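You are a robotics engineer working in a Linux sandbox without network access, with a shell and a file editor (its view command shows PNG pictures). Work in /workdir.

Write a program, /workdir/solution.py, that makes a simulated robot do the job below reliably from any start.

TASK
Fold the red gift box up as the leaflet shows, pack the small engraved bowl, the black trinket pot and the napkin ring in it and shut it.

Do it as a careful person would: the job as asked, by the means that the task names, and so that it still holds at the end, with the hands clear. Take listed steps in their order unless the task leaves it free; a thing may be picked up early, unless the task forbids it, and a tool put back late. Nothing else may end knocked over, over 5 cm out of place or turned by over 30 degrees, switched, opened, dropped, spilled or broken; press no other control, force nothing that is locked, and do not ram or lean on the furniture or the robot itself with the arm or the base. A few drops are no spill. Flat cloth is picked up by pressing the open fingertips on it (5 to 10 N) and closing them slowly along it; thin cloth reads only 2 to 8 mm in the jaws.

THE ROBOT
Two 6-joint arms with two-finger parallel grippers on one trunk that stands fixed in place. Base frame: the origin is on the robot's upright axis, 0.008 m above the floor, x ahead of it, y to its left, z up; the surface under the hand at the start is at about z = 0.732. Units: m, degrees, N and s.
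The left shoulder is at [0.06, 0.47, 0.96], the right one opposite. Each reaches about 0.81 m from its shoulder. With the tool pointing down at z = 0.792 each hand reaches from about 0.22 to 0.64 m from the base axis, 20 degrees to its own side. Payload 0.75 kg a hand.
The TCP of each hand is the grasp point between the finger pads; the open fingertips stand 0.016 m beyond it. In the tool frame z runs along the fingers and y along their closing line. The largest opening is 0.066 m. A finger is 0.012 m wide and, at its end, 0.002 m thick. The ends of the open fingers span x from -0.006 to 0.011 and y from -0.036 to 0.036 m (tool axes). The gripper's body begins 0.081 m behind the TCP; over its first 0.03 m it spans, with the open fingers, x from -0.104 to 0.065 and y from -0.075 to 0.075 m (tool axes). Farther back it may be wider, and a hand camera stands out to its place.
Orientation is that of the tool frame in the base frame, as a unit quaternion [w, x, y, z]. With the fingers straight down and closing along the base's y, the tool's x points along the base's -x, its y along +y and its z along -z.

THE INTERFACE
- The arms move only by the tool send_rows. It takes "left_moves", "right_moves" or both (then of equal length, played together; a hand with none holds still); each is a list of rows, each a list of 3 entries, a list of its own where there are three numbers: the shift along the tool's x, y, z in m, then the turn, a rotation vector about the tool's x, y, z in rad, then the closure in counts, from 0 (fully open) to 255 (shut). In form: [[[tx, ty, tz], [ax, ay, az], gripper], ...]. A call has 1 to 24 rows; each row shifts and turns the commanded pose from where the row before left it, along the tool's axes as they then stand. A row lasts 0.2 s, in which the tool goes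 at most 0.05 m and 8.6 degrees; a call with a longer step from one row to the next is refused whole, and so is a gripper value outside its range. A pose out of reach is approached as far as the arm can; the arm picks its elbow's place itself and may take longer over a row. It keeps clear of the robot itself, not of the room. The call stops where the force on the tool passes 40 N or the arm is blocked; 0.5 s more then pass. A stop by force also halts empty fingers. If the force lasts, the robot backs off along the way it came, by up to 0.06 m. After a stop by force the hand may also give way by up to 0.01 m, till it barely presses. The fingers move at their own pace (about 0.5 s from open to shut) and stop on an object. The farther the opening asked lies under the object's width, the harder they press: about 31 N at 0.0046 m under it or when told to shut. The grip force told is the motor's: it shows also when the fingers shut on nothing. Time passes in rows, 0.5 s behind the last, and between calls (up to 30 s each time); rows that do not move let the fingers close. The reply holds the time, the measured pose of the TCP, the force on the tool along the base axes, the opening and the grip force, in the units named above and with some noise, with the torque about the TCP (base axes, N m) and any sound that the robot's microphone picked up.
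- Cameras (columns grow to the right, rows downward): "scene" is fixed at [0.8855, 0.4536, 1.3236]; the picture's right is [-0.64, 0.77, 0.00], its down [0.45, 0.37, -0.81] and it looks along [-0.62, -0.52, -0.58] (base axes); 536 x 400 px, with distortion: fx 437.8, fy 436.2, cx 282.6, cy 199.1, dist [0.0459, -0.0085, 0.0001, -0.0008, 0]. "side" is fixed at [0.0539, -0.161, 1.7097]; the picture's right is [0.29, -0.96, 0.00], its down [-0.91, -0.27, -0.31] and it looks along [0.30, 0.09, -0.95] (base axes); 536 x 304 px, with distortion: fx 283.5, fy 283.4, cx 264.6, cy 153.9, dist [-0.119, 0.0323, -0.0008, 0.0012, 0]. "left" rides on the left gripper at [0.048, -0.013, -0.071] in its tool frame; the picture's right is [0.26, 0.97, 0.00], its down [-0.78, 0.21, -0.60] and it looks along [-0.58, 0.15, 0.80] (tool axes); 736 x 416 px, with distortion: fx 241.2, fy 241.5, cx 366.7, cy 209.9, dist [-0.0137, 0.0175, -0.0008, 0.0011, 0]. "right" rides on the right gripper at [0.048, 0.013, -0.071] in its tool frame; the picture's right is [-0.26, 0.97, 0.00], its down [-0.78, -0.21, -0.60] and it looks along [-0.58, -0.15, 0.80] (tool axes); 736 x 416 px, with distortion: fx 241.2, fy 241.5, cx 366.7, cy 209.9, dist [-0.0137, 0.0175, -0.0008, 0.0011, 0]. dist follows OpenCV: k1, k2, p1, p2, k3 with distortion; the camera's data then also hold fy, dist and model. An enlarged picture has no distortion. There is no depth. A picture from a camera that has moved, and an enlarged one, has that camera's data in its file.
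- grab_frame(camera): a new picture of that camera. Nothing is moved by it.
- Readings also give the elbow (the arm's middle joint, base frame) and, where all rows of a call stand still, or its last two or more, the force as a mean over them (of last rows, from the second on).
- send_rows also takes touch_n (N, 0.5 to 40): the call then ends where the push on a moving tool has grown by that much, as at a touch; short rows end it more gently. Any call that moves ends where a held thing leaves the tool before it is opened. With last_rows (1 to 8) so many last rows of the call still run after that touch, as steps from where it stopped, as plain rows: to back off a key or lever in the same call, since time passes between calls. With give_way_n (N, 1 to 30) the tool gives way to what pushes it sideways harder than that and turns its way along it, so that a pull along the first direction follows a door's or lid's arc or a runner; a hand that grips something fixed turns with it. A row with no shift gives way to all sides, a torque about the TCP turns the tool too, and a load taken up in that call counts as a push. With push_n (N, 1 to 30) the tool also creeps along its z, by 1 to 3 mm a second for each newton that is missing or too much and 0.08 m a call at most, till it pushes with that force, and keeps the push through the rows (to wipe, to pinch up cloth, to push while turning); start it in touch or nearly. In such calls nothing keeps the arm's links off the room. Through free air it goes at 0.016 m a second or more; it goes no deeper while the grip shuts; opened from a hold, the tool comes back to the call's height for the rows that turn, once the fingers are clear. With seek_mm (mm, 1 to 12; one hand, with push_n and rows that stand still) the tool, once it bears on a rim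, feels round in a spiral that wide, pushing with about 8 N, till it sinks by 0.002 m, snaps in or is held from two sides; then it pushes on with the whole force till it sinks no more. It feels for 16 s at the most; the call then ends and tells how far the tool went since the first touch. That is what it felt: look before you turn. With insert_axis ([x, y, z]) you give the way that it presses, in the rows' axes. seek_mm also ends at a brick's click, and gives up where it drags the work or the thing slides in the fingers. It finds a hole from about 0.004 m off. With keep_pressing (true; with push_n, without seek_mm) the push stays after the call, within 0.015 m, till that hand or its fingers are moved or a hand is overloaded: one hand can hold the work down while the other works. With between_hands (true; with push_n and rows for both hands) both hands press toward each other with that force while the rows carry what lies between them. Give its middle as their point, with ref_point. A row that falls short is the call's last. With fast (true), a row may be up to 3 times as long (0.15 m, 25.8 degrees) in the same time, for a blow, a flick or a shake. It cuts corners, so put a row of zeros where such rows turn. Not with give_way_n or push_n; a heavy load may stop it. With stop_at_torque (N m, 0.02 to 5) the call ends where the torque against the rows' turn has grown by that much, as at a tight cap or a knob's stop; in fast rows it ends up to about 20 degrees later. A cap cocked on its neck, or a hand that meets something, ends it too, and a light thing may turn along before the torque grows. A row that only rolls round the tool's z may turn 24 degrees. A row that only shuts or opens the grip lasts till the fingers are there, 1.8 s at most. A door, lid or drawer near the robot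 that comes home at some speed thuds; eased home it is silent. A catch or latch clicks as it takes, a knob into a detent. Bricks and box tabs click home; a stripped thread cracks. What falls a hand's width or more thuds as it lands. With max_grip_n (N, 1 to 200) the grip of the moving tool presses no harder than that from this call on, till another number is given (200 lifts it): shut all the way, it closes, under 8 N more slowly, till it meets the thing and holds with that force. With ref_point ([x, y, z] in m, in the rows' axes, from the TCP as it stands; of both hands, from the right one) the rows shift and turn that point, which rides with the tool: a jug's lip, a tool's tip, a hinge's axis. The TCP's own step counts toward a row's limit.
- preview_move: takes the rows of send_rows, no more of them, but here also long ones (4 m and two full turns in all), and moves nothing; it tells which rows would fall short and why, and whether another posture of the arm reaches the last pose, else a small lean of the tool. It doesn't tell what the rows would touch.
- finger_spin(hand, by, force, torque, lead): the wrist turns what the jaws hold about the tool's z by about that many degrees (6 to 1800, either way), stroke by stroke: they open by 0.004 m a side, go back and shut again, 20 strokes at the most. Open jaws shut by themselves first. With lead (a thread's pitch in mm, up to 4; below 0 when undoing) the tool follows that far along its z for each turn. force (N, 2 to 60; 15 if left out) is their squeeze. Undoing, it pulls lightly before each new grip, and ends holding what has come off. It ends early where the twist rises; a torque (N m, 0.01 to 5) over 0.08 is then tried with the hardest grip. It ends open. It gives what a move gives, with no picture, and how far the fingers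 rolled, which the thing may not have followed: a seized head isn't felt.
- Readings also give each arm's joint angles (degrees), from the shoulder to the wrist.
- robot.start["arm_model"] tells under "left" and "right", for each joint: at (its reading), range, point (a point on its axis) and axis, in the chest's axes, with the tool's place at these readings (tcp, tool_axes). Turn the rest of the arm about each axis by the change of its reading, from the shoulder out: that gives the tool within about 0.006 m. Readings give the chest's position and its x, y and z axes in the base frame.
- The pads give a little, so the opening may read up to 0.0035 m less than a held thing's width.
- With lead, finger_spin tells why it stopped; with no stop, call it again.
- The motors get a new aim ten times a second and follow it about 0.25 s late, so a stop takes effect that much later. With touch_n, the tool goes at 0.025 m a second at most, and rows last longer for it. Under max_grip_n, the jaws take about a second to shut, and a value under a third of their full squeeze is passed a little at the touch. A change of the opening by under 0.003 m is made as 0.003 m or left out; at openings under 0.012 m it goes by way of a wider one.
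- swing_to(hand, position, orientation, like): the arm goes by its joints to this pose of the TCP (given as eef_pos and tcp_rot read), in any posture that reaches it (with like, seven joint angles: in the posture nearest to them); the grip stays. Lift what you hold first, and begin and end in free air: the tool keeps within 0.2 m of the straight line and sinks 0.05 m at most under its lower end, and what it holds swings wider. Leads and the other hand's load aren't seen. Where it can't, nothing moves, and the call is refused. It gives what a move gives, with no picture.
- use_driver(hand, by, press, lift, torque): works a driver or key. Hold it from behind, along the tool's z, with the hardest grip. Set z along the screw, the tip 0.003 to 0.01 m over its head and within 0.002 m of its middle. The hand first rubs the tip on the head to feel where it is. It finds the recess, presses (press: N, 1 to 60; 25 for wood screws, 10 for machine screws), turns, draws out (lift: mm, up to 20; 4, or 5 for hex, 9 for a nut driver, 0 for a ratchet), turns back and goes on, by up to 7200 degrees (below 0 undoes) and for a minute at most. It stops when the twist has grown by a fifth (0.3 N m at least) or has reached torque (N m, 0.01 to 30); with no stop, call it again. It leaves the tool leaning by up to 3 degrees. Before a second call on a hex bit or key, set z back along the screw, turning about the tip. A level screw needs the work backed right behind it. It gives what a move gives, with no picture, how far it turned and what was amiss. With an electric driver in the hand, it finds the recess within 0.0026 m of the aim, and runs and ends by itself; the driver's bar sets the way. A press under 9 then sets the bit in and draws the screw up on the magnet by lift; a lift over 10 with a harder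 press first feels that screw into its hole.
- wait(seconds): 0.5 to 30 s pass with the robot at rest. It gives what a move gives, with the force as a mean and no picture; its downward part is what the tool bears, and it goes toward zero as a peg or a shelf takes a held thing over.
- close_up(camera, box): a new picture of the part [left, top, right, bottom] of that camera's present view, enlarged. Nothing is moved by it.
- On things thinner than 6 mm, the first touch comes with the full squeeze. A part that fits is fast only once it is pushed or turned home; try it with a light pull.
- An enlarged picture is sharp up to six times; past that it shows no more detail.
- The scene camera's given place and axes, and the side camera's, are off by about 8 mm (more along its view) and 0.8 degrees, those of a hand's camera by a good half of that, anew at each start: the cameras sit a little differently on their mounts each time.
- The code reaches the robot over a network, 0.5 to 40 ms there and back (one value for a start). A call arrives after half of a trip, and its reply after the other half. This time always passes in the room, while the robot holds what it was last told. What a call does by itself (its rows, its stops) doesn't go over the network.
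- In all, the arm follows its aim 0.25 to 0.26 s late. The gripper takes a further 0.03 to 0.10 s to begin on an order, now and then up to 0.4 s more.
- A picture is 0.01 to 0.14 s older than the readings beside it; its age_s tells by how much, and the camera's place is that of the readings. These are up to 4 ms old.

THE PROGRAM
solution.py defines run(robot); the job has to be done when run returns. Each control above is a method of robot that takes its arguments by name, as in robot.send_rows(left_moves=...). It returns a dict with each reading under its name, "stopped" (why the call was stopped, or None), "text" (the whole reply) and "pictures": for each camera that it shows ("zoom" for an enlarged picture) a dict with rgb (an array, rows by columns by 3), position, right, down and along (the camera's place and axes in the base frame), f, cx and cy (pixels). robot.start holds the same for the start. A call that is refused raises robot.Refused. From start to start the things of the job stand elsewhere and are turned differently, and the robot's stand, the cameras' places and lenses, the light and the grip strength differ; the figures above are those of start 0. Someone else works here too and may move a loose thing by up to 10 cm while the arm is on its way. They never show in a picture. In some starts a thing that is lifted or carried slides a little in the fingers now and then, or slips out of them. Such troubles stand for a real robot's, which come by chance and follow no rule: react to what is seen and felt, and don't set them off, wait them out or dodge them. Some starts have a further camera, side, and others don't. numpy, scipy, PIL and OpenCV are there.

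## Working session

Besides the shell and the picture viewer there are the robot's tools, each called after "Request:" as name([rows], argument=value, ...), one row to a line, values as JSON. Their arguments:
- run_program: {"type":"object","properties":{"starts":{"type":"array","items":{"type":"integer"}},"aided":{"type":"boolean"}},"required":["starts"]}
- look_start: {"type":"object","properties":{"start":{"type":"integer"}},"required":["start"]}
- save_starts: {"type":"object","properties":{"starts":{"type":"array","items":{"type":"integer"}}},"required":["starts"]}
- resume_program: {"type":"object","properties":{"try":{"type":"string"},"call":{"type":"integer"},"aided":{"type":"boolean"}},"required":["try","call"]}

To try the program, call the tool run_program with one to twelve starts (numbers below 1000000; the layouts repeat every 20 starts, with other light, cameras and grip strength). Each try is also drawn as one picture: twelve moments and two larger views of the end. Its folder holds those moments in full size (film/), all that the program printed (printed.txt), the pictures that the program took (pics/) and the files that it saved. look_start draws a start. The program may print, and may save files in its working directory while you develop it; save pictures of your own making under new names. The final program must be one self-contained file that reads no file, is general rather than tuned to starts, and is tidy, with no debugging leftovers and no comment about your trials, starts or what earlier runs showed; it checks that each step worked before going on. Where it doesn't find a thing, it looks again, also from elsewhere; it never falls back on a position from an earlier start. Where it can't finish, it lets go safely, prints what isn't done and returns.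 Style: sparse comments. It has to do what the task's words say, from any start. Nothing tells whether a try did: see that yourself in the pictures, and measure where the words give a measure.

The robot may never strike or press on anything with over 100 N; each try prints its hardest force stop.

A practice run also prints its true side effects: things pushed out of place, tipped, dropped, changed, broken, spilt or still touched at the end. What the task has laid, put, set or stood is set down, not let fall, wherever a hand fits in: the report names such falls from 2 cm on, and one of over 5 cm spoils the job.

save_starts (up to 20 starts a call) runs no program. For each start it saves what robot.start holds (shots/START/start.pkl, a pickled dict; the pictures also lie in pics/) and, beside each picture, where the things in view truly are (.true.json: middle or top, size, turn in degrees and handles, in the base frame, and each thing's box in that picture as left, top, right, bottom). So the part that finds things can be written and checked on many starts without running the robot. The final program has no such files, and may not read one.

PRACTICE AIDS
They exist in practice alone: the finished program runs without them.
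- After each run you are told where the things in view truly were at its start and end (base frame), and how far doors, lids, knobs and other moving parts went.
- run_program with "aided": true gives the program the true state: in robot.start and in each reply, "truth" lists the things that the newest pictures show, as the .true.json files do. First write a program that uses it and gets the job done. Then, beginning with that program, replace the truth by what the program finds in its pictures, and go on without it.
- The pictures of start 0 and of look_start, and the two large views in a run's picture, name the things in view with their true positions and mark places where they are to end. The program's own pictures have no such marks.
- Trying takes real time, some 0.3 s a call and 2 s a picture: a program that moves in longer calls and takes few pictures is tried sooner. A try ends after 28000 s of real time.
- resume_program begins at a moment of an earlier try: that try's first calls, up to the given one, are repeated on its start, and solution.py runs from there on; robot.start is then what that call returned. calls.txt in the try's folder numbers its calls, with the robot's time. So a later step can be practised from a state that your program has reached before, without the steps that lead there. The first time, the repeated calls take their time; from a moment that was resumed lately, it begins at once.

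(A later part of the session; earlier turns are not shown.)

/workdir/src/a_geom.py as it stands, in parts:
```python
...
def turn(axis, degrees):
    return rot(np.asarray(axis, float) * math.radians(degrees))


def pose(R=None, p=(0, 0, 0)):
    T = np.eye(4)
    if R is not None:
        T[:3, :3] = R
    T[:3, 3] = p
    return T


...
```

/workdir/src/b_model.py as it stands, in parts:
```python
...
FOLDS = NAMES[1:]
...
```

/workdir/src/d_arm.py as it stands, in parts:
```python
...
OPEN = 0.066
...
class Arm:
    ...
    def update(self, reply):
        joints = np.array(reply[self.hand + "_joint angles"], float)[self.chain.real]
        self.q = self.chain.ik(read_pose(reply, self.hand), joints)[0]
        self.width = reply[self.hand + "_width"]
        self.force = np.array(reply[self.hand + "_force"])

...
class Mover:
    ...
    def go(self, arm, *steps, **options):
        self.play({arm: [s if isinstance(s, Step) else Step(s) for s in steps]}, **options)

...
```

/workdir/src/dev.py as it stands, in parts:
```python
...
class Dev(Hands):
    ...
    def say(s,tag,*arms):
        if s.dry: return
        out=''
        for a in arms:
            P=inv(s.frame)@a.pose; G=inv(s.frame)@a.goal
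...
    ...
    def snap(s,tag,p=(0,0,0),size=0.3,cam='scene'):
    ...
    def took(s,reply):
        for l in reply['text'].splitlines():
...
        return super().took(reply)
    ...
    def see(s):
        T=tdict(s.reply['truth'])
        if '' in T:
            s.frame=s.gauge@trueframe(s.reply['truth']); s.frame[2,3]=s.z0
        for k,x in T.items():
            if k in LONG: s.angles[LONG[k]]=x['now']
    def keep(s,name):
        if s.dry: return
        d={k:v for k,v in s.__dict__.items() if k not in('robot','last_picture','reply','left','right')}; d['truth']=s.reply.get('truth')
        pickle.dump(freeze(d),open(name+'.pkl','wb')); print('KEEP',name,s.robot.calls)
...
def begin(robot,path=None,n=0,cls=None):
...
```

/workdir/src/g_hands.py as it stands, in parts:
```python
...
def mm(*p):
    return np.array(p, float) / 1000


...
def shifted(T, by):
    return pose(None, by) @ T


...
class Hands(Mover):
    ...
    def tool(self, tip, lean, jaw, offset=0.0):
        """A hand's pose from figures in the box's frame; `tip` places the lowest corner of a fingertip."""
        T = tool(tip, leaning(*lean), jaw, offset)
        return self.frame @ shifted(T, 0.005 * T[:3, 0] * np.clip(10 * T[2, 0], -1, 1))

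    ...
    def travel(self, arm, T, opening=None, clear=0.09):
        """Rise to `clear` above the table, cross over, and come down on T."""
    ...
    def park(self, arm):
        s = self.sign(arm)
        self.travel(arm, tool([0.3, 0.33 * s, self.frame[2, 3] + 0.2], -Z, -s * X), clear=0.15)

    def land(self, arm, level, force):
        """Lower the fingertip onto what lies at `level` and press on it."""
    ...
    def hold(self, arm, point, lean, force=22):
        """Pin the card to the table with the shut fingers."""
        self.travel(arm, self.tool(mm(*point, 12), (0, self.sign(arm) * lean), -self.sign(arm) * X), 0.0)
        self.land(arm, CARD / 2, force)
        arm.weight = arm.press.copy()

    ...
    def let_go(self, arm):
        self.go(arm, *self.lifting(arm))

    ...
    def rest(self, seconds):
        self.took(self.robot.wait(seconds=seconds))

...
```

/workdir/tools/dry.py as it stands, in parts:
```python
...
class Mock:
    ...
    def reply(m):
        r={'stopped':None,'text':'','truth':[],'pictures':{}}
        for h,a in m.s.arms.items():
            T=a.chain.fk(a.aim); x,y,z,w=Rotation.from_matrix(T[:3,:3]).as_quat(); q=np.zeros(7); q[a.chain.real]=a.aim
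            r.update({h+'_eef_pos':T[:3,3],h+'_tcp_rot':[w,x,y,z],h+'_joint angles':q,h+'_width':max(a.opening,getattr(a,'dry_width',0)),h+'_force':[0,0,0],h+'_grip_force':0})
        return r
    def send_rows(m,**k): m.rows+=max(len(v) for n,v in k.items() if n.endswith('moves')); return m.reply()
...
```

```bash
cd /workdir && cat src/g_hands.py src/dev.py src/x.py; cat b; cat build.py; cat tools/dry.py
```

```text
from e_track import *  # BUILD-DROP


def mm(*p):
    return np.array(p, float) / 1000


def leaning(dx, dy):
    """Direction of the fingers when the hand leans toward +x by dx and toward +y by dy degrees."""
    return -unit([math.tan(math.radians(dx)), math.tan(math.radians(dy)), 1])


def shifted(T, by):
    return pose(None, by) @ T


def tip_corners(T, opening):
    return apply(T, [[x, y * opening / 2, TIP[2]] for x in (-0.0025, 0.0075) for y in (1, -1)])


class Hands(Mover):
    """Moves that touch the box. `frame` and `angles` say where it lies and how it is folded."""

    def sign(self, arm):
        return 1 if arm is self.left else -1

    def other(self, arm):
        return self.right if arm is self.left else self.left

    def height(self, arm):
        """Of the lowest fingertip corner above the middle of the floor's card."""
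        return tip_corners(arm.pose, arm.width)[:, 2].min() - self.frame[2, 3]

    def tool(self, tip, lean, jaw, offset=0.0):
        """A hand's pose from figures in the box's frame; `tip` places the lowest corner of a fingertip."""
        T = tool(tip, leaning(*lean), jaw, offset)
        return self.frame @ shifted(T, 0.005 * T[:3, 0] * np.clip(10 * T[2, 0], -1, 1))

    def push(self, *force):
        return self.frame[:3, :3] @ np.array(force, float)

    def travel(self, arm, T, opening=None, clear=0.09):
        """Rise to `clear` above the table, cross over, and come down on T."""
        def raised(P):
            return shifted(P, Z * max(0.0, self.frame[2, 3] + clear - tip_corners(P, OPEN)[:, 2].min()))
        a, b = raised(arm.goal), raised(T)
        first = arm.joints(a)[0]
        ends = [arm.joints(b, np.r_[first[:3], 0, 70, roll]) for roll in (-120, 0, 120)]
        last = min(ends, key=lambda end: (not end[1], abs(end[0][5] - first[5])))[0]
        count = math.ceil(max(gap(a, b)[0] / 0.04, np.abs(last - first).max() / 6, 1))
        steps = [Step(a, speed=0.03, force=np.zeros(3))]
        for s in np.arange(1, count + 1) / count:
            R = arm.chain.fk(first + s * (last - first) + arm.offsets)[:3, :3]
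            wrist = (1 - s) * apply(a, -WRIST * Z) + s * apply(b, -WRIST * Z)
            steps.append(Step(pose(R, wrist + WRIST * R[:, 2]), opening, speed=0.045))
        self.go(arm, *steps, Step(T, speed=0.02), Step())

    def park(self, arm):
        s = self.sign(arm)
        self.travel(arm, tool([0.3, 0.33 * s, self.frame[2, 3] + 0.2], -Z, -s * X), clear=0.15)

    def land(self, arm, level, force):
        """Lower the fingertip onto what lies at `level` and press on it."""
        goal = shifted(arm.goal, Z * (self.frame[2, 3] + level - tip_corners(arm.goal, arm.opening)[:, 2].min()))
        self.go(arm, Step(goal, speed=0.004), Step(force=-0.5 * force * Z), Step(force=-force * Z), Step())
        for extra in (3, 6, 9):
            if self.height(arm) < level + 0.002 or np.linalg.norm(arm.force) > 28:
                break
            self.go(arm, Step(force=-(force + extra) * Z))

    def hold(self, arm, point, lean, force=22):
        """Pin the card to the table with the shut fingers."""
        self.travel(arm, self.tool(mm(*point, 12), (0, self.sign(arm) * lean), -self.sign(arm) * X), 0.0)
        self.land(arm, CARD / 2, force)
        arm.weight = arm.press.copy()

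    def lifting(self, arm):
        """Steps that take the force off where the hand stands, so that it drags nothing, and lift it."""
        return [Step(arm.pose, force=0.4 * arm.press * Z), Step(shifted(arm.pose, 0.004 * Z), force=np.zeros(3)),
                Step(shifted(arm.pose, 0.02 * Z), speed=0.008)]

    def let_go(self, arm):
        self.go(arm, *self.lifting(arm))

    def reaching(self, arm, tips, least=0):
        """Poses of the shut hand on these points, leaning toward its shoulder as far as the farthest needs."""
        home = unit((arm.shoulder - np.mean(tips, 0)) * [1, 1, 0])
        for lean in range(least, 46, 3):
            along = -turn(np.cross(Z, home), lean) @ Z
            poses = [tool(tip, along, -self.sign(arm) * X) for tip in tips]
            poses = [shifted(T, 0.005 * T[:3, 0] * np.clip(10 * T[2, 0], -1, 1)) for T in poses]
            if all(np.linalg.norm(apply(T, -WRIST * Z) - arm.shoulder) < REACH for T in poses):
                break
        return poses

    def rub(self, arm, tips, force=15):
        """Press on the card at the first of these points and take it along through the others."""
        poses = self.reaching(arm, [tip + 0.01 * Z for tip in tips])
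        self.travel(arm, poses[0], 0.0)
        self.land(arm, CARD / 2, force)
        down = arm.goal[:3, 3] - poses[0][:3, 3]
        steps = [Step(shifted(T, down), force=arm.press + 0.6 * force * unit(b - a), speed=0.008)
                 for T, a, b in zip(poses[1:], tips, tips[1:])]
        self.go(arm, Step(force=steps[0].force), *steps, Step())
        self.note("rub", arm)
        self.let_go(arm)

    def slide(self, way):
        """Shift the card without turning it."""
        arm = self.left if self.frame[1, 3] + way[1] / 2 > 0 else self.right
        spots = [apply(self.frame, mm(x, 45 * self.sign(arm), 2)) for x in (0, 30, 60, 120)]
        spot = next((p for p in spots if min(p[0], p[0] + way[0]) > 0.29), spots[-1])
        self.rub(arm, [spot, spot + way])
        self.frame = shifted(self.frame, way)
        return arm

    def swivel(self, mover, degrees):
        """Turn the card: one hand pins one end lightly, the other takes the other end round."""
        def spot(arm):
            y = 200 if arm is self.left else -112
            spots = [apply(self.frame, mm(x, y, 2)) for x in (0, 40, 80)]
            return next((p for p in spots if p[0] > 0.29), spots[-1])
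        pivot = self.other(mover)
        centre = spot(pivot)
        self.travel(pivot, self.reaching(pivot, [centre + 0.01 * Z])[0], 0.0)
        self.land(pivot, CARD / 2, 5)
        self.rub(mover, [apply(about(centre, Z, a), spot(mover)) for a in np.linspace(0, degrees, 4)], 18)
        self.let_go(pivot)
        self.frame = about(centre, Z, degrees) @ self.frame

    def braced(self, arm, steps):
        """Run one hand's steps while the other, which holds the card, meets their sideways force."""
        holder = self.other(arm)
        counter = [Step(force=None if s.force is None else holder.weight - 0.7 * s.force * [1, 1, 0]) for s in steps]
        self.play({arm: steps, holder: counter}, sliding=True)

    def polar(self, arm, name, finger):
        """Radius and angle of one fingertip about a hinge of the lying card."""
        _, hinge, axis, _ = PANELS[name]
        p = apply(inv(self.frame) @ arm.pose, TIP + finger * arm.width / 2 * Y) - hinge
        out = p @ np.cross(Z, axis)
        return math.hypot(out, p[2]), math.degrees(math.atan2(p[2], out))

    def lift_flap(self, arm, name, across, length, top=38):
        """Catch the edge of a flap that lies flat with one fingertip, and raise it by friction."""
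        _, hinge, axis, _ = PANELS[name]
        out, along = np.cross(Z, axis), np.abs(axis)
        jaw = self.jaw_for(arm, out)
        push, sideways, angle, reached = 9.0, 0.0, 0.0, 0.0

        def at(radius, angle, up=0.0):
            tip = hinge + across * along + radius * (turn(axis, angle) @ out) + (up - 0.001) * Z
            return self.tool(tip, 5 * out[:2], jaw, OPEN / 2 * (jaw @ out))

        def force(angle):
            return self.push(*sideways * along - push * turn(axis, angle) @ out)

        def adjust(angle):
            felt = arm.felt @ self.frame[:3, :3]
            radial = -felt @ out / max(0.5, math.cos(math.radians(angle)))
            self.trace(f"{radial:.0f},{felt @ along:.0f}/{push:.0f};")
            return (np.clip(push + 0.8 * (5 + angle / 15 - radial), 6, 18),
                    np.clip(sideways - 0.7 * felt @ along, -4, 4))

        self.travel(arm, at(length + 0.005, 0, 0.01), OPEN)
        self.land(arm, -CARD / 2, 7)
        down = arm.press.copy()
        self.braced(arm, [Step(at(length, 0, -0.001), force=force(0) + down, speed=0.001), Step()])
        self.note("edge", arm)
        push, sideways = adjust(0)
        self.braced(arm, [Step(force=force(0) + s * down) for s in (1, 0.8, 0.6, 0.4, 0.2, 0)])
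        self.note("edge", arm)
        while reached < top and angle < top + 25:
            speed = 0.003 if angle else 0.001
            angle += math.degrees((0.008 if angle else 0.005) / length)
            self.braced(arm, [Step(at(length, angle), force=force(angle), speed=speed)])
            radius, there = self.polar(arm, name, jaw @ out)
            self.trace(f"{radius * 1000:.0f}/{there:.0f}")
            if radius < length - 0.0065:
                break
            reached = there
            push, sideways = adjust(there)
        self.note("lifted", arm)
        self.braced(arm, [Step(at(length + 0.005, reached + 4), force=np.zeros(3), speed=0.002),
                          Step(at(length + 0.014, reached), speed=0.005)])
        self.angles[name] = 0.5 * (reached - 10)
        return reached

    def jaw_for(self, arm, out):
        """Closing direction across a flap's edge that keeps the bulky side of the hand from the other hand."""
        return -self.sign(arm) * X if abs(out[0]) > 0.5 else Y

    def sweep_flap(self, arm, name, across, length, start, top, lean=0, strength=5):
        """Push a flap that stands at `start` degrees from outside with one finger's pad, up and over to `top`."""
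        _, hinge, axis, _ = PANELS[name]
        out = np.cross(Z, axis)
        jaw, lean = self.jaw_for(arm, out), 5 * out[:2] + lean * np.abs(axis[:2])

        def at(angle, off=0.0):
            R = turn(axis, angle)
            edge = R @ (length * out - (CARD / 2 + off) * Z)
            tip = edge - 0.01 * R @ out if angle > 80 else edge - 0.01 * Z
            tip[2] = max(tip[2], 0.001)
            return self.tool(hinge + across * np.abs(axis) + tip, lean, jaw, OPEN / 2 * (jaw @ out))

        self.travel(arm, shifted(at(start), 0.01 * self.push(*out)), OPEN, clear=max(0.07, length + 0.02))
        angles = np.linspace(start, top, math.ceil((top - start) / 10) + 1)

        def force(a):
            R = turn(axis, a)
            return self.push(*strength * a / 140 * R[:, 2] * [1, 1, a > 90] - np.interp(a, [40, 70], [5, 0]) * R @ out)

        self.braced(arm, [Step(at(a), force=force(a), speed=0.004 if a < 60 else 0.006) for a in angles] + [Step()])
        self.angles[name] = 85
        return [at(a, 0.002) for a in angles[::-1]]

    def fold_ear(self, arm, sx, sy):
        """Swing an ear of a standing side round with the outer finger, pushing low down."""
        def at(x, y, opening=OPEN):
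            T = self.tool(mm(sx * (x - 500 * opening), sy * y, 10), (0, sy * 11), -self.sign(arm) * X)
            return Step(T, opening, speed=0.007)

        self.travel(arm, at(121, 123).T, OPEN)
        self.go(arm, at(98, 125), at(82, 122), at(67, 114), at(57, 100), at(54, 80), at(55, 62), at(61, 53), Step())
        self.note("ear", arm)
        self.rest(6)
        # Leaving toward the middle draws the side upright.
        self.go(arm, at(46, 54, 0.055), at(35, 66, 0.04), at(30, 85, 0.03))
        self.angles[("far" if sx > 0 else "near") + ("_back_ear" if sy > 0 else "_front_ear")] = 82

    def right_side(self, arm, sx, y):
        """Push a side that leans out upright."""
        def at(x):
            return Step(self.tool(mm(sx * (x - 33), y, 38), (0, 14 * self.sign(arm)), -self.sign(arm) * X), speed=0.004)

        self.travel(arm, at(122).T, OPEN)
        self.go(arm, at(95), Step())
        self.rest(2)
        self.go(arm, at(112))

    def fold_front(self):
        """Raise the front wall, roll the inner wall over it and pinch the two together."""
        arm = self.right

        def at(y, z, opening=0, lean=28, push=0, down=0):
            T = self.tool(mm(53, y, z), ((28 - lean) / 3, -lean), Y, opening / 2000)
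            return Step(T, opening / 1000, self.push(0, push, -down), 0.004)

        self.lift_flap(arm, "top", 0.053, 0.059)
        self.see()
        self.travel(arm, at(-211, 1).T, 0.0, clear=0.04)
        for group in ([at(-199, 1, push=4), at(-190, 21, push=4), at(-175, 48, push=3), at(-133, 84, push=2),
                       at(-101, 93, push=2), at(-74, 93, push=1)], [at(-80, 76, push=1)],
                      [at(-68, 73, 25, 20, 3)], [at(-58, 66, 40, 15, 3, 2)],
                      [at(-52, 54, 45, 12, 2, 4)], [at(-53, 40, 40, 8, 1, 4)], [at(-58, 29, 32, 6, 0, 4)]):
            self.braced(arm, group)
            self.note("front", arm)
        self.keep("e")
        self.took(self.robot.send_rows(right_moves=[[[0, 0, 0], [0, 0, 0], 255]]))
        arm.opening = 0.0
        self.rest(0.5)
        self.note("shut", arm, self.left)
        self.snap("front", (0, -0.08, 0.04), 0.35)
        self.rest(2)
        self.note("shut", arm)
        self.go(arm, Step(force=-15 * Z), Step())
        self.note("down", arm)
        self.go(arm, Step(opening=0.03, force=np.zeros(3)), Step())
        self.note("done", arm)

    def rest(self, seconds):
        self.took(self.robot.wait(seconds=seconds))

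    def fold_side(self, name):
        s = 1 if name == "far_side" else -1
        lean = 12 * (s > 0)
        self.hold(self.right, (-55 * s, 20), 30)
        self.see()
        if self.lift_flap(self.left, name, 0.06, WALL) < 20:
            raise Failed('lift')
        self.see()
        back = self.sweep_flap(self.left, name, 0.06, WALL, max(8, self.angles[name] - 3), 150, lean=lean)
        self.note("top", self.left)
        self.rest(7)
        self.braced(self.left, [Step(T, force=np.zeros(3), speed=0.01) for T in back[:-4]])
from g_hands import *  # BUILD-DROP
import pickle
np.set_printoptions(precision=1, suppress=True, linewidth=200)
DOWN=np.diag([-1.,1,-1])
SHORT={'front wall':'F','wall top':'T','inner wall':'I','back wall':'B','lid':'L','lid flap':'K','left side':'nS','right side':'fS','left front ear':'nFE','right front ear':'fFE','left back ear':'nBE','right back ear':'fBE','left lid wing':'nW','right lid wing':'fW'}
def tdict(truth): return {x['name'].replace('red gift box','').strip():x for x in truth}
def trueframe(truth):
    T=tdict(truth)
    return pose(turn(Z,T['']['yaw']),T['']['centre'])
def tstr(truth,all=False):
    T=tdict(truth or [])
    s=' '.join(f"{SHORT[k]}={x['now']:.0f}" for k,x in T.items() if k in SHORT and (all or abs(x['now'])>0.5))
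    if '' in T: s+=f" box{[round(c*1000) for c in T['']['centre']]} y{T['']['yaw']:.0f} t{T['']['tilt']}"
    return s
class Dev(Hands):
    n=0
    clicks=0
    dry=False
    def say(s,tag,*arms):
        if s.dry: return
        out=''
        for a in arms:
            P=inv(s.frame)@a.pose; G=inv(s.frame)@a.goal
            out+=f" {a.hand[0]} tip{(apply(P,TIP+getattr(a,'side',0)*a.width/2*Y)*1000)} err{(apply(P,TIP)-apply(G,TIP))*1000} F{np.round(a.felt).astype(int)}{np.linalg.norm(a.force):.0f} w{a.width*1000:.0f}"
        print(tag,out.replace('  ',' '),'|',s.changes(),flush=True)
    def changes(s):
        now=tstr(s.reply.get('truth'),True).replace(', ',',').replace('] y',']y').replace(' t','t').split(); old=getattr(s,'told',{})
        key=lambda w:w.split('=')[0][:3] if '=' in w else 'box'
        out=[w for w in now if old.get(key(w),key(w)+'=0')!=w.replace('=-0','=0')]; s.told={**old,**{key(w):w.replace('=-0','=0') for w in now}}
        return ' '.join(sorted(out))
    def snap(s,tag,p=(0,0,0),size=0.3,cam='scene'):
        if s.dry: return
        if cam in HANDS: sh=s.shot(cam)
        else:
            v=View(s.robot.start['pictures'][cam]) if not hasattr(s,'views') else s.views[cam]
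            c=apply(inv(v.read),apply(s.frame,[p])); px=v.pixels(c)[0]; w=size/c[0,2]*v.f[0]/2; h=w*v.height/v.width
            x0=min(max(0,px[0]-w),v.width-2*w); y0=min(max(0,px[1]-h),v.height-2*h)
            sh=s.shot(cam,[int(x0),int(y0),int(x0+2*w),int(y0+2*h)])
        im=sh.view.rgb[...,::-1].copy(); cv2.putText(im,str(tag),(5,22),0,.7,(0,255,255),2)
        cv2.imwrite(f's{s.n:03d}.jpg',im); s.n+=1
        return sh
    def took(s,reply):
        for l in reply['text'].splitlines():
            if any(w in l.lower() for w in('sound','heard','click','thud','crack','microph')): print('SOUND',l[:150]); s.clicks+=1
        if reply['stopped']: print('STOP',reply['stopped'][:90])
        return super().took(reply)
    def trace(s,t):
        if not s.dry: print(t,end=' ')
    def note(s,tag,*arms): s.say(tag,*arms)
    def see(s):
        T=tdict(s.reply['truth'])
        if '' in T:
            s.frame=s.gauge@trueframe(s.reply['truth']); s.frame[2,3]=s.z0
        for k,x in T.items():
            if k in LONG: s.angles[LONG[k]]=x['now']
    def keep(s,name):
        if s.dry: return
        d={k:v for k,v in s.__dict__.items() if k not in('robot','last_picture','reply','left','right')}; d['truth']=s.reply.get('truth')
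        pickle.dump(freeze(d),open(name+'.pkl','wb')); print('KEEP',name,s.robot.calls)
    def B(s,T): return s.frame@T
    def calib(s):
        s.frame=trueframe(s.robot.start['truth']); c=s.frame[:3,3]; shots=[]
        for h,a in s.arms.items(): a.seen_mount=fit_fingers(View(s.robot.start['pictures'][h]),a); a.mount=a.nominal_mount@twist(a.seen_mount[0])
        for a,sg in((s.left,1),(s.right,-1)): s.swing(a,pose(turn(Z,-45*sg)@DOWN,[0.3,0.3*sg,0.98]))
        for a,sg in((s.right,-1),(s.left,1)):
            for yaw,lean,dy,hz in ((-90,20,.16,.2),(-30,15,.06,.2),(20,15,.1,.16),(-140,15,.08,.15),(-70,35,.1,.12),(-60,0,.15,.16)):
                p=c+[-0.02,sg*dy,hz]; d=unit((p-a.shoulder)*[1,1,0])
                for extra in range(0,60,5):
                    T=pose(turn(np.cross(d,Z),lean+extra)@turn(Z,yaw*sg)@DOWN,p)
                    q,ok=a.joints(T)
                    if ok and q[2]>30: break
                s.go(a,Step(T,speed=.04),Step(),Step()); shots.append(s.shot(a.hand))
            s.go(a,Step(pose(turn(Z,-45*sg)@DOWN,[0.3,0.3*sg,0.95]),speed=.04))
        s.frame,err=calibrate(shots,s.arms,s.frame,{})
        print('cal',np.round(err*10),s.frame[:3,3]*1000,s.left.offsets,s.right.offsets)
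        s.gauge=s.frame@inv(trueframe(s.robot.start['truth'])); s.z0=s.frame[2,3]; s.angles={k:0. for k in FOLDS}; s.views={k:View(p) for k,p in s.robot.start['pictures'].items()}
        #print('mounts',[((inv(a.nominal_mount)@a.mount)[:3,3]*1000,a.seen_mount[0][:3]*1000) for a in s.arms.values()])
    def resync(s,*arms):
        for a in arms:
            a.command=read_pose(s.reply,a.hand); a.aim=a.q.copy(); a.lead=np.zeros(6); a.press=np.zeros(3)
    def home(s,*arms):
        for a in arms or (s.left,s.right):
            sg=1 if a is s.left else -1
            s.swing(a,pose(turn(Z,-45*sg)@DOWN,[0.3,0.3*sg,0.98]))
def tipsnap(s,a,tag,side=1,half=62):
    if s.dry: return
    px=s.views[a.hand].pixels(apply(inv(a.mount),[[.0025,side*a.width/2,.016]]))[0]; h=half*416/736
    sh=s.shot(a.hand,[int(px[0]-half),int(px[1]-h),int(px[0]+half),int(px[1]+h)]); im=np.clip(255*(sh.view.rgb[...,::-1]/255.)**.7,0,255).astype('uint8').copy()
    cv2.putText(im,str(tag),(5,32),0,1.1,(0,255,255),2); cv2.imwrite(f's{s.n:03d}.jpg',im); s.n+=1

def ang(s,k):
    T=tdict(s.reply.get('truth') or []); n=[a for a,b in SHORT.items() if b==k][0]
    return T[n]['now'] if n in T else -1

LONG={'front wall':'front','wall top':'top','inner wall':'inner','back wall':'back','lid':'lid','lid flap':'tuck','left side':'near_side','right side':'far_side','left front ear':'near_front_ear','right front ear':'far_front_ear','left back ear':'near_back_ear','right back ear':'far_back_ear','left lid wing':'near_wing','right lid wing':'far_wing'}
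class Counted:
    def __init__(s,r,n=0): s.r=r; s.calls=n; s.start=r.start; s.Refused=r.Refused
    def __getattr__(s,k):
        f=getattr(s.r,k)
        def g(**a): s.calls+=1; return f(**a)
        return g
def freeze(o):
    if type(o).__name__ in('Arm','Chain','View','Shot'): return ('OBJ',type(o).__name__,freeze(o.__dict__))
    if isinstance(o,dict): return {k:freeze(v) for k,v in o.items()}
    return o
def thaw(o):
    if isinstance(o,tuple) and len(o)==3 and isinstance(o[0],str) and o[0]=='OBJ':
        c=globals()[o[1]]; x=c.__new__(c); x.__dict__.update(thaw(o[2])); return x
    if isinstance(o,dict): return {k:thaw(v) for k,v in o.items()}
    return o
def begin(robot,path=None,n=0,cls=None):
    cls=cls or Dev
    if getattr(robot,'dry',False) is True:
        s=robot.s=cls(robot); s.dry=True; s.frame=trueframe(robot.start['truth']); s.gauge=np.eye(4); s.z0=s.frame[2,3]; s.angles={k:0. for k in FOLDS}
        for a,sg in((s.left,1),(s.right,-1)): s.swing(a,pose(turn(Z,-45*sg)@DOWN,[0.3,0.3*sg,0.95]))
        return s
    if not path:
        s=cls(Counted(robot)); s.calib(); s.took(s.robot.wait(seconds=.5)); s.shot('side'); s.reply=dict(s.reply,truth=s.last_picture['truth']); return s
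    import glob
    s=cls.__new__(cls); s.__dict__.update(thaw(pickle.load(open(glob.glob('/workdir/runs/'+path+'.pkl')[0],'rb')))); s.robot=Counted(robot,n); s.reply=dict(robot.start); s.reply.setdefault('truth',s.truth); s.n=0
    s.left,s.right=s.arms['left'],s.arms['right']; s.told={}
    return s
def drag(s,x,y,yaw=None):
    s.see(); F=inv(s.gauge)@s.frame; a=math.degrees(math.atan2(F[1,0],F[0,0]))
    if yaw is not None and abs(yaw-a)>2:
        s.swivel(s.left if (a-yaw)*(F[0,3]-x)<0 else s.right,yaw-a); s.see(); s.say('turned'); s.park(s.left); s.park(s.right); F=inv(s.gauge)@s.frame
    arm=s.slide(np.array([x-F[0,3],y-F[1,3],0])); s.see(); s.say('moved'); return arm
def dwell(s,t,k):
    s.took(s.robot.wait(seconds=t)); print('dwell',t,ang(s,k))
from dev import *  # BUILD-DROP
def run(robot):
    s=begin(robot,'054*/h',221); L,R=s.left,s.right; L.side=0; R.side=0; arm=R
    if s.dry: s.frame=pose(turn(Z,-7),[.34,.06,s.z0]); s.angles.update({k:88 for k in FOLDS if 'side' in k or 'ear' in k or k in('front','top','inner')}); s.hold(L,(5,55),28); s.travel(R,s.tool(mm(53,-83,14),(9,0),Y),.03)
    s.phase='press'
    s.travel(R,s.tool(mm(0,-83,68),(0,0),X),0.0)
    for f in (8,16,25):
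        s.land(R,0.0555,f); s.say(f'press{f}',R)
    s.rest(7); s.say('rest',R); print(s.reply['text'][-200:]); s.let_go(R); s.rest(2); s.say('off',R)
    s.park(R); s.let_go(L); s.park(L); s.see(); s.keep('i')
    s.snap("front", (0, -0.08, 0.04), 0.25)
    s.travel(L,s.tool(mm(0,0,60),(0,45),-X),OPEN); s.snap('L',cam='left'); s.say('end')
#!/bin/sh
cd /workdir && python3 build.py a_geom b_model c_vision d_arm e_track g_hands dev x && python3 tools/dry.py "$@"
import sys,re
out=[]
for f in sys.argv[1:]:
    t=open(f'/workdir/src/{f}.py').read()
    t=''.join(l for l in t.splitlines(True) if 'BUILD-DROP' not in l).strip('\n')
    out.append(t)
open('/workdir/solution.py','w').write('\n\n\n'.join(out)+'\n')
compile(open('/workdir/solution.py').read(),'s','exec')
"dry run of solution.py against a perfect robot; prints clearances per call group"
import sys,json,glob,pickle,traceback; sys.path.insert(0,'/workdir/tools')
import numpy as np
from scipy.spatial import cKDTree
from scipy.spatial.transform import Rotation
G={'__name__':'sol'}; exec(compile(open('/workdir/solution.py').read(),'solution.py','exec'),G)
for k in 'pose apply inv turn X Y Z PANELS NAMES panel_poses inside Failed'.split(): globals()[k]=G[k]
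def layout(n):
    d={}
    for f in sorted(glob.glob(f'/workdir/shots/{n}/pics/*.true.json')):
        for t in json.load(open(f))['things']: d.setdefault(t['name'],t)
    return d
def boxpts(x,y,z,st=8):
    g=np.stack(np.meshgrid(*[np.linspace(a,b,max(2,int((b-a)/st)+1)) for a,b in(x,y,z)],indexing='ij'),-1); m=np.ones(g.shape[:3],bool); m[1:-1,1:-1,1:-1]=0; return g[m]/1000
BODY=np.vstack([boxpts((-20,20),(-75,75),(-111,-81)),boxpts((-104,-55),(-22,22),(-130,-88)),boxpts((-60,-20),(-22,22),(-130,-110)),boxpts((35,65),(-28,28),(-95,-65)),boxpts((-30,30),(-30,30),(-220,-111))])
FING=np.array([[x,y,16-d] for d in np.r_[0:45:3,45:98:6] for e in[min(d,45)] for x in np.linspace(-2.5-.34*e,7.5+.2*e,4) for y in(.1*e,1.85+.445*e)])/1000
def fingers(w): f=FING+[0,w/2,0]; return np.vstack([f,f*[1,-1,1]])
def panelpts(k):
    o=PANELS[k][3]; lo,hi=o.min(0),o.max(0); g=np.stack(np.meshgrid(np.arange(lo[0],hi[0],.005),np.arange(lo[1],hi[1],.005)),-1).reshape(-1,2); g=g[inside(o,g)]
    e=np.vstack([np.linspace(a,b,int(np.linalg.norm(b-a)/.003)+2) for a,b in zip(o,np.roll(o,-1,0))]); g=np.vstack([g,e]); return np.c_[g,np.zeros(len(g))]
PP={k:panelpts(k) for k in NAMES}
class Mock:
    class Refused(Exception): pass
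    def __init__(m,n):
        m.start=pickle.load(open(f'/workdir/shots/{n}/start.pkl','rb')); m.lay=layout(n); m.start['truth']=list(m.lay.values()); m.log={}; m.dry=True; m.rows=0
    def reply(m):
        r={'stopped':None,'text':'','truth':[],'pictures':{}}
        for h,a in m.s.arms.items():
            T=a.chain.fk(a.aim); x,y,z,w=Rotation.from_matrix(T[:3,:3]).as_quat(); q=np.zeros(7); q[a.chain.real]=a.aim
            r.update({h+'_eef_pos':T[:3,3],h+'_tcp_rot':[w,x,y,z],h+'_joint angles':q,h+'_width':max(a.opening,getattr(a,'dry_width',0)),h+'_force':[0,0,0],h+'_grip_force':0})
        return r
    def send_rows(m,**k): m.rows+=max(len(v) for n,v in k.items() if n.endswith('moves')); return m.reply()
    def wait(m,**k): return m.reply()
    def swing_to(m,hand,like,**k):
        a=m.s.arms[hand]; a.aim=np.array(like)[a.chain.real]; return m.reply()
    def check(m):
        s=m.s; st=[f.name for f in traceback.extract_stack() if f.filename=='solution.py']; fr=[f for f in traceback.extract_stack() if f.filename=='solution.py']
        i=max(j for j,f in enumerate(fr) if f.name not in('lead_to','play','go','braced','travel','land','park','let_go','<listcomp>','<dictcomp>'))
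        tag=(getattr(s,'phase',''),fr[i].name,fr[i+1].name if fr[i+1].name in('travel','park') else '')
        L=m.log.setdefault(tag,{}); P={}
        def rec(k,v): L[k]=min(L.get(k,9),v)
        ps=panel_poses(s.frame,s.angles); card=cKDTree(np.vstack([apply(ps[k],PP[k]) for k in NAMES]))
        for h,a in s.arms.items():
            T,pts,_=a.chain.links(a.aim); b=apply(T,BODY); f=apply(T,fingers(a.opening)); P[h]=np.vstack([b,f]); o=np.maximum(P[h]-[.165,9,.83],0)
            rec(h[0]+'plate',np.linalg.norm(o,axis=1).min()); rec(h[0]+'body',min(card.query(b)[0].min(),b[:,2].min()-s.frame[2,3])); rec(h[0]+'fing',card.query(f)[0].min())
            rec(h[0]+'reach',.59-np.linalg.norm(pts[4]-pts[1])); rec(h[0]+'roll',(175-np.abs(a.aim[[3,5]]).max())/1000); rec(h[0]+'pitch',abs(a.aim[4])/1000)
            rec(h[0]+'xmax',-(P[h][:,0]-.36*(P[h][:,2]-s.frame[2,3])).max())
        rec('hands',cKDTree(P['left']).query(P['right'])[0].min())
def dry(n,show=True):
    m=Mock(n); orig=G['Arm'].lead_to; cnt=[0]
    def hook(a,T,f):
        r=orig(a,T,f); cnt[0]+=1
        if show and cnt[0]%3==0: m.check()
        return r
    G['Arm'].lead_to=hook
    try: G['run'](m)
    except Exception: print(n,traceback.format_exc()[-900:])
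    G['Arm'].lead_to=orig
    lim={'plate':30,'body':25,'reach':22,'roll':12,'pitch':15,'ands':30}
    for tag,L in m.log.items():
        out=' '.join(f'{k}={abs(v)*1000:.0f}' if 'xmax' in k else f'{k}={v*1000:.0f}' for k,v in L.items() if v*1000<lim.get(k[1:],-540 if 'xmax' in k else 5 if tag[2] else -1))
        if out: print(n,*tag,':',out)
    print(n,'rows',m.rows)
if __name__=='__main__':
    for n in eval(sys.argv[1]): dry(n,len(sys.argv)<3)
```

```bash
cd /workdir; ls pics start0 start0/pics runs | head -120; python3 - <<'E'
import json
d=json.load(open('/workdir/shots/11/pics/000_scene.true.json'))
print(json.dumps(d)[:5000])
E
```

```text
pics:

runs:
002_start6
003_start6
004_start6
006_start12
007_start12
008_start12
009_start12
010_start12
011_start12
012_start12
013_start12
014_start12
015_start12
016_start12
017_start12
018_start12
019_start12
020_start12
021_start6
022_start6
023_start6
024_start6
025_start6
026_start6
027_start6
028_start6
029_start11
030_start11
031_start11
032_start11
033_start11
034_start11
035_start11
036_start11
037_start11
038_start11
039_start11
040_start11
041_start11
042_start11
043_start11
044_start11
045_start11
046_start11
047_start11
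048_start11
049_start11
050_start11
051_start11
052_start11
053_start11
054_start11
055_start11

start0:
pics

start0/pics:
000_left.json
000_left.png
000_right.json
000_right.png
000_scene.json
000_scene.png
000_side.json
000_side.png
{"time_s": 0.0, "things": [{"name": "red gift box", "centre": [0.422, 0.003, 0.742], "size": [0.193, 0.173, 0.003], "yaw": -14.0, "tilt": 0, "foot_top_z": [0.741, 0.744], "box": [183, 173, 306, 247]}, {"name": "small engraved bowl", "centre": [0.322, -0.313, 0.752], "size": [0.061, 0.061, 0.023], "yaw": -149.0, "tilt": 0, "foot_top_z": [0.741, 0.764], "box": [311, 126, 335, 143]}, {"name": "red gift box inside", "top": [0.422, 0.005, 0.744], "size": [0.166, 0.136], "yaw": -14.0}, {"name": "black trinket pot", "centre": [0.232, -0.185, 0.752], "size": [0.048, 0.048, 0.022], "yaw": -84.0, "tilt": 0, "foot_top_z": [0.741, 0.763], "box": [339, 161, 360, 178]}, {"name": "napkin ring", "centre": [0.5, -0.292, 0.753], "size": [0.045, 0.045, 0.023], "yaw": -84.0, "tilt": 0, "foot_top_z": [0.741, 0.764], "box": [245, 123, 263, 139]}, {"name": "red gift box left side", "centre": [0.303, 0.034, 0.742], "moves": "turns", "axis": [0.25, 0.97, 0.0], "pivot": [0.329, 0.027, 0.742], "now": 0.0, "shut_open": [90.0, 0.0], "box": [264, 199, 328, 256]}, {"name": "red gift box left front ear", "centre": [0.275, -0.075, 0.742], "handles": [[0.28, -0.1, 0.742]], "moves": "turns", "axis": [-0.97, 0.25, 0.0], "pivot": [0.282, -0.047, 0.742], "now": -0.0, "shut_open": [90.0, 0.0], "box": [307, 186, 334, 207]}, {"name": "red gift box inner wall", "centre": [0.379, -0.164, 0.742], "handles": [[0.375, -0.181, 0.742]], "moves": "turns", "axis": [-0.97, 0.25, 0.0], "pivot": [0.386, -0.138, 0.742], "now": -0.0, "shut_open": [90.0, 0.0], "box": [247, 152, 325, 184]}, {"name":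 "red gift box left back ear", "centre": [0.331, 0.143, 0.742], "handles": [[0.346, 0.162, 0.742]], "moves": "turns", "axis": [0.97, -0.25, 0.0], "pivot": [0.323, 0.115, 0.742], "now": 0.0, "shut_open": [90.0, 0.0], "box": [249, 246, 288, 275]}, {"name": "red gift box front wall", "centre": [0.394, -0.106, 0.742], "moves": "turns", "axis": [-0.97, 0.25, 0.0], "pivot": [0.401, -0.081, 0.742], "now": -0.0, "shut_open": [90.0, 0.0], "box": [232, 162, 318, 199]}, {"name": "red gift box wall top", "centre": [0.387, -0.135, 0.742], "moves": "turns", "axis": [-0.97, 0.25, 0.0], "pivot": [0.388, -0.132, 0.742], "now": -0.0, "shut_open": [90.0, 0.0], "box": [246, 161, 317, 186]}, {"name": "red gift box back wall", "centre": [0.45, 0.113, 0.742], "moves": "turns", "axis": [0.97, -0.25, 0.0], "pivot": [0.443, 0.087, 0.742], "now": -0.0, "shut_open": [90.0, 0.0], "box": [166, 214, 263, 266]}, {"name": "red gift box left lid wing", "centre": [0.368, 0.249, 0.742], "handles": [[0.356, 0.265, 0.742]], "moves": "turns", "axis": [0.25, 0.97, 0.0], "pivot": [0.388, 0.241, 0.742], "now": 0.0, "shut_open": [90.0, 0.0], "box": [192, 265, 252, 331]}, {"name": "red gift box right front ear", "centre": [0.513, -0.136, 0.742], "handles": [[0.504, -0.157, 0.742]], "moves": "turns", "axis": [-0.97, 0.25, 0.0], "pivot": [0.521, -0.108, 0.742], "now": -0.0, "shut_open": [90.0, 0.0], "box": [213, 157, 244, 173]}, {"name": "red gift box right side", "centre": [0.541, -0.027, 0.742], "moves": "turns", "axis": [-0.25, -0.97, 0.0], "pivot": [0.516, -0.02, 0.742], "now": 0.0, "shut_open": [90.0, 0.0], "box": [164, 167, 230, 213]}, {"name": "red gift box lid", "centre": [0.477, 0.218, 0.742], "moves": "turns", "axis": [0.97, -0.25, 0.0], "pivot": [0.457, 0.139, 0.742], "now": 0.0, "shut_open": [90.0, 0.0],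 "box": [104, 230, 247, 331]}]}
```

View /workdir/start0/pics/000_scene.png

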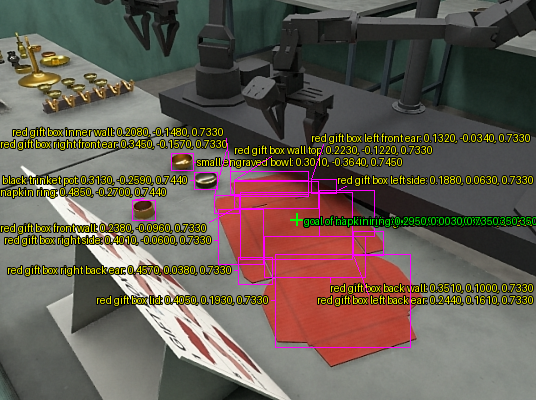

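```bash
cd /workdir && cat runs/054_start11/printed.txt | cut -c1-200; echo; cat runs/055_start11/printed.txt | cut -c1-250; tail -28 runs/054_start11/calls.txt | cut -c1-200
```

```text
low  r tip[ 48.8 -62.4 14.5] err[ 0.7 -0.2 -0.4] F[-1 -3 2]9 w36 | F=89 I=61 T=96 box[340,59,742]y-5t0 fBE=82 fFE=90 fS=90 nBE=79 nFE=90 nS=90
grip0 {} 33.0  r tip[ 47.7 -70.5 14.6] err[-0.4 0.1 -0.2] F[-1 -2 -3]11 w19 | F=90 I=83 T=82 box[340,58,742]y-5t0 fS=89 nS=89
[]
rest  r tip[ 48.8 -80.4 14.4] err[ 0.7 -4.4 -0.4] F[ 0 0 -4]18 w8 | I=110 T=70 fS=88 nS=88
KEEP g 209
grip0 {'max_grip_n': 12} 14.4  r tip[ 48.8 -80.2 14.4] err[ 0.7 -4.4 -0.4] F[ 0 0 -4]12 w8 | box[340,59,742]y-5t0
[]
grip0 {'max_grip_n': 6} 7.5  r tip[ 48.8 -79.9 14.3] err[ 0.7 -4.3 -0.5] F[ 0 0 -4]9 w9 | T=71
[]
grip0 {'max_grip_n': 3} 4.3  r tip[ 49.1 -79.7 14. ] err[ 1. -4.3 -0.8] F[ 0 0 -3]8 w9 | I=107 T=73
[]
grip13 {'max_grip_n': 200} 0.1  r tip[ 49.3 -77.4 13.7] err[ 1.2 -4.1 -1.1] F[-1 0 -3]4 w13 | I=109 T=70
[]
grip0 {} 33.2  r tip[ 49.3 -80.5 13.7] err[ 1.3 -4.6 -1.1] F[ 0 0 -3]1 w8 | I=110
[]
grip14 {} 0.1  r tip[ 49.5 -77.2 13.6] err[ 1.4 -4.3 -1.2] F[-1 0 -3]4 w14 | I=109
[]
grip20 {} 0.0  r tip[ 49.8 -73.9 13.5] err[ 1.7 -3.9 -1.2] F[-1 0 -3]5 w20 | 
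[]
grip30 {} 0.0  r tip[ 50.2 -68.3 13.4] err[ 2.1 -3.3 -1.4] F[-1 -1 -3]5 w30 | box[340,58,742]y-5t0
[]
KEEP h 221

press8  r tip[ 2. -84.  55.1] err[ 2. -1. -0.4] F[ -1 -1 -10]12 w0 | F=56 I=70 T=50 box[340,58,742]y-5t0 fBE=82 fS=90 nBE=79 nFE=88 nS=90
press16  r tip[ 2.2 -84.1 55.1] err[ 2.2 -1.1 -0.4] F[ -1 -1 -15]20 w0 | 
press25  r tip[ 2.3 -84.  55. ] err[ 2.3 -1. -0.5] F[ -1 -2 -23]31 w0 | I=72 T=48
rest  r tip[ 2.3 -83.8 55. ] err[ 2.3 -0.8 -0.5] F[ -1 -2 -23]31 w0 | fS=91 nS=91
nt angles: [57.5, 43.8, 0.0, 70.5, 0.3, 67.5, 153.2]
right_elbow: [0.195, -0.2589, 1.1351]
chest position: [-0.0006, 0.0, 0.9598]
chest axes: [[1.0, 0.0, 0.0006], [0.0, 1.0, 0.0], [-0.0006, 0.0, 1.0]]
off  r tip[ 5. -85.4 76.4] err[ 2.7 -1.6 1.4] F[ 0 -1 8]4 w0 | F=52 I=64 box[341,58,742]y-5t0 fS=85 nS=87
KEEP i 231
end  | box[340,59,742]y-5t0 fFE=87
194 496.1 s send_rows
195 497.2 s send_rows
196 498.4 s send_rows
197 500.3 s send_rows
198 503.4 s send_rows
199 508.8 s send_rows
200 514.0 s send_rows
201 515.5 s send_rows
202 517.2 s send_rows
203 518.4 s send_rows
204 519.5 s send_rows
205 521.4 s send_rows
206 522.5 s send_rows
207 524.0 s send_rows
208 524.9 s send_rows
209 526.5 s wait
210 527.6 s send_rows
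211 528.7 s send_rows
212 529.9 s send_rows
213 529.9 s close_up
214 529.9 s grab_frame
215 531.7 s send_rows
216 532.7 s send_rows
217 533.6 s send_rows
218 535.1 s send_rows
219 536.7 s send_rows
220 536.7 s close_up
221 536.8 s grab_frame
```

```bash
cd /workdir && cat > src/x.py <<'E'
from dev import *  # BUILD-DROP
def grip(s,a,w,**o):
    s.took(s.robot.send_rows(**{a.hand+'_moves':[[[0,0,0],[0,0,0],round(255*(1-w/OPEN))]]},**o)); a.opening=w; s.rest(1)
def run(robot):
    s=begin(robot,'054*/g',209); L,R=s.left,s.right; L.side=0; R.side=0
    if s.dry: s.frame=pose(turn(Z,-7),[.34,.06,s.z0]); s.angles.update({k:88 for k in FOLDS if 'side' in k or 'ear' in k or k in('front','top','inner')}); s.hold(L,(5,55),28); s.travel(R,s.tool(mm(53,-83,14),(9,0),Y),.01)
    s.phase='press'
    grip(s,R,0,max_grip_n=4); s.say('eased',R)
    s.let_go(L); s.see()
    s.travel(L,s.tool(mm(-55,-81,68),(-8,25),-X),0.0); s.say('over',L)
    for f in (5,12,20,26):
        s.land(L,0.0555,f); s.say(f'press{f}',L)
    print(s.reply['text'][:300])
    s.rest(7); s.say('rest',L)
    s.keep('j')
    grip(s,R,0.03,max_grip_n=200); s.say('open',R)
    s.let_go(L); s.rest(2); s.say('off',L)
    s.go(R,shifted(R.goal,0.07*Z)); s.say('up',R)
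    s.rest(20); s.say('later')
    s.park(R); s.park(L); s.see(); s.keep('k')
    s.snap("front", (0, -0.08, 0.04), 0.25)
E
./b [11] | grep -v 'fing=.$'
```

```text
11  run travel : lfing=2 rfing=1 rreach=21
11 press run  : rreach=22 hands=4
11 press run park : rreach=9
11 rows 142
```

```bash
cd /workdir && sed -i "s/s.let_go(L); s.rest(2); s.say('off',L)/s.let_go(L); s.rest(2); s.say('off',L); s.park(L)/; s/s.park(R); s.park(L); s.see()/s.park(R); s.see()/" src/x.py && ./b [11] | grep -v 'fing=.$'
```

```text
11  run travel : lfing=2 rfing=1 rreach=21
11 press run  : hands=23
11 press run park : rreach=18
11 rows 142
```

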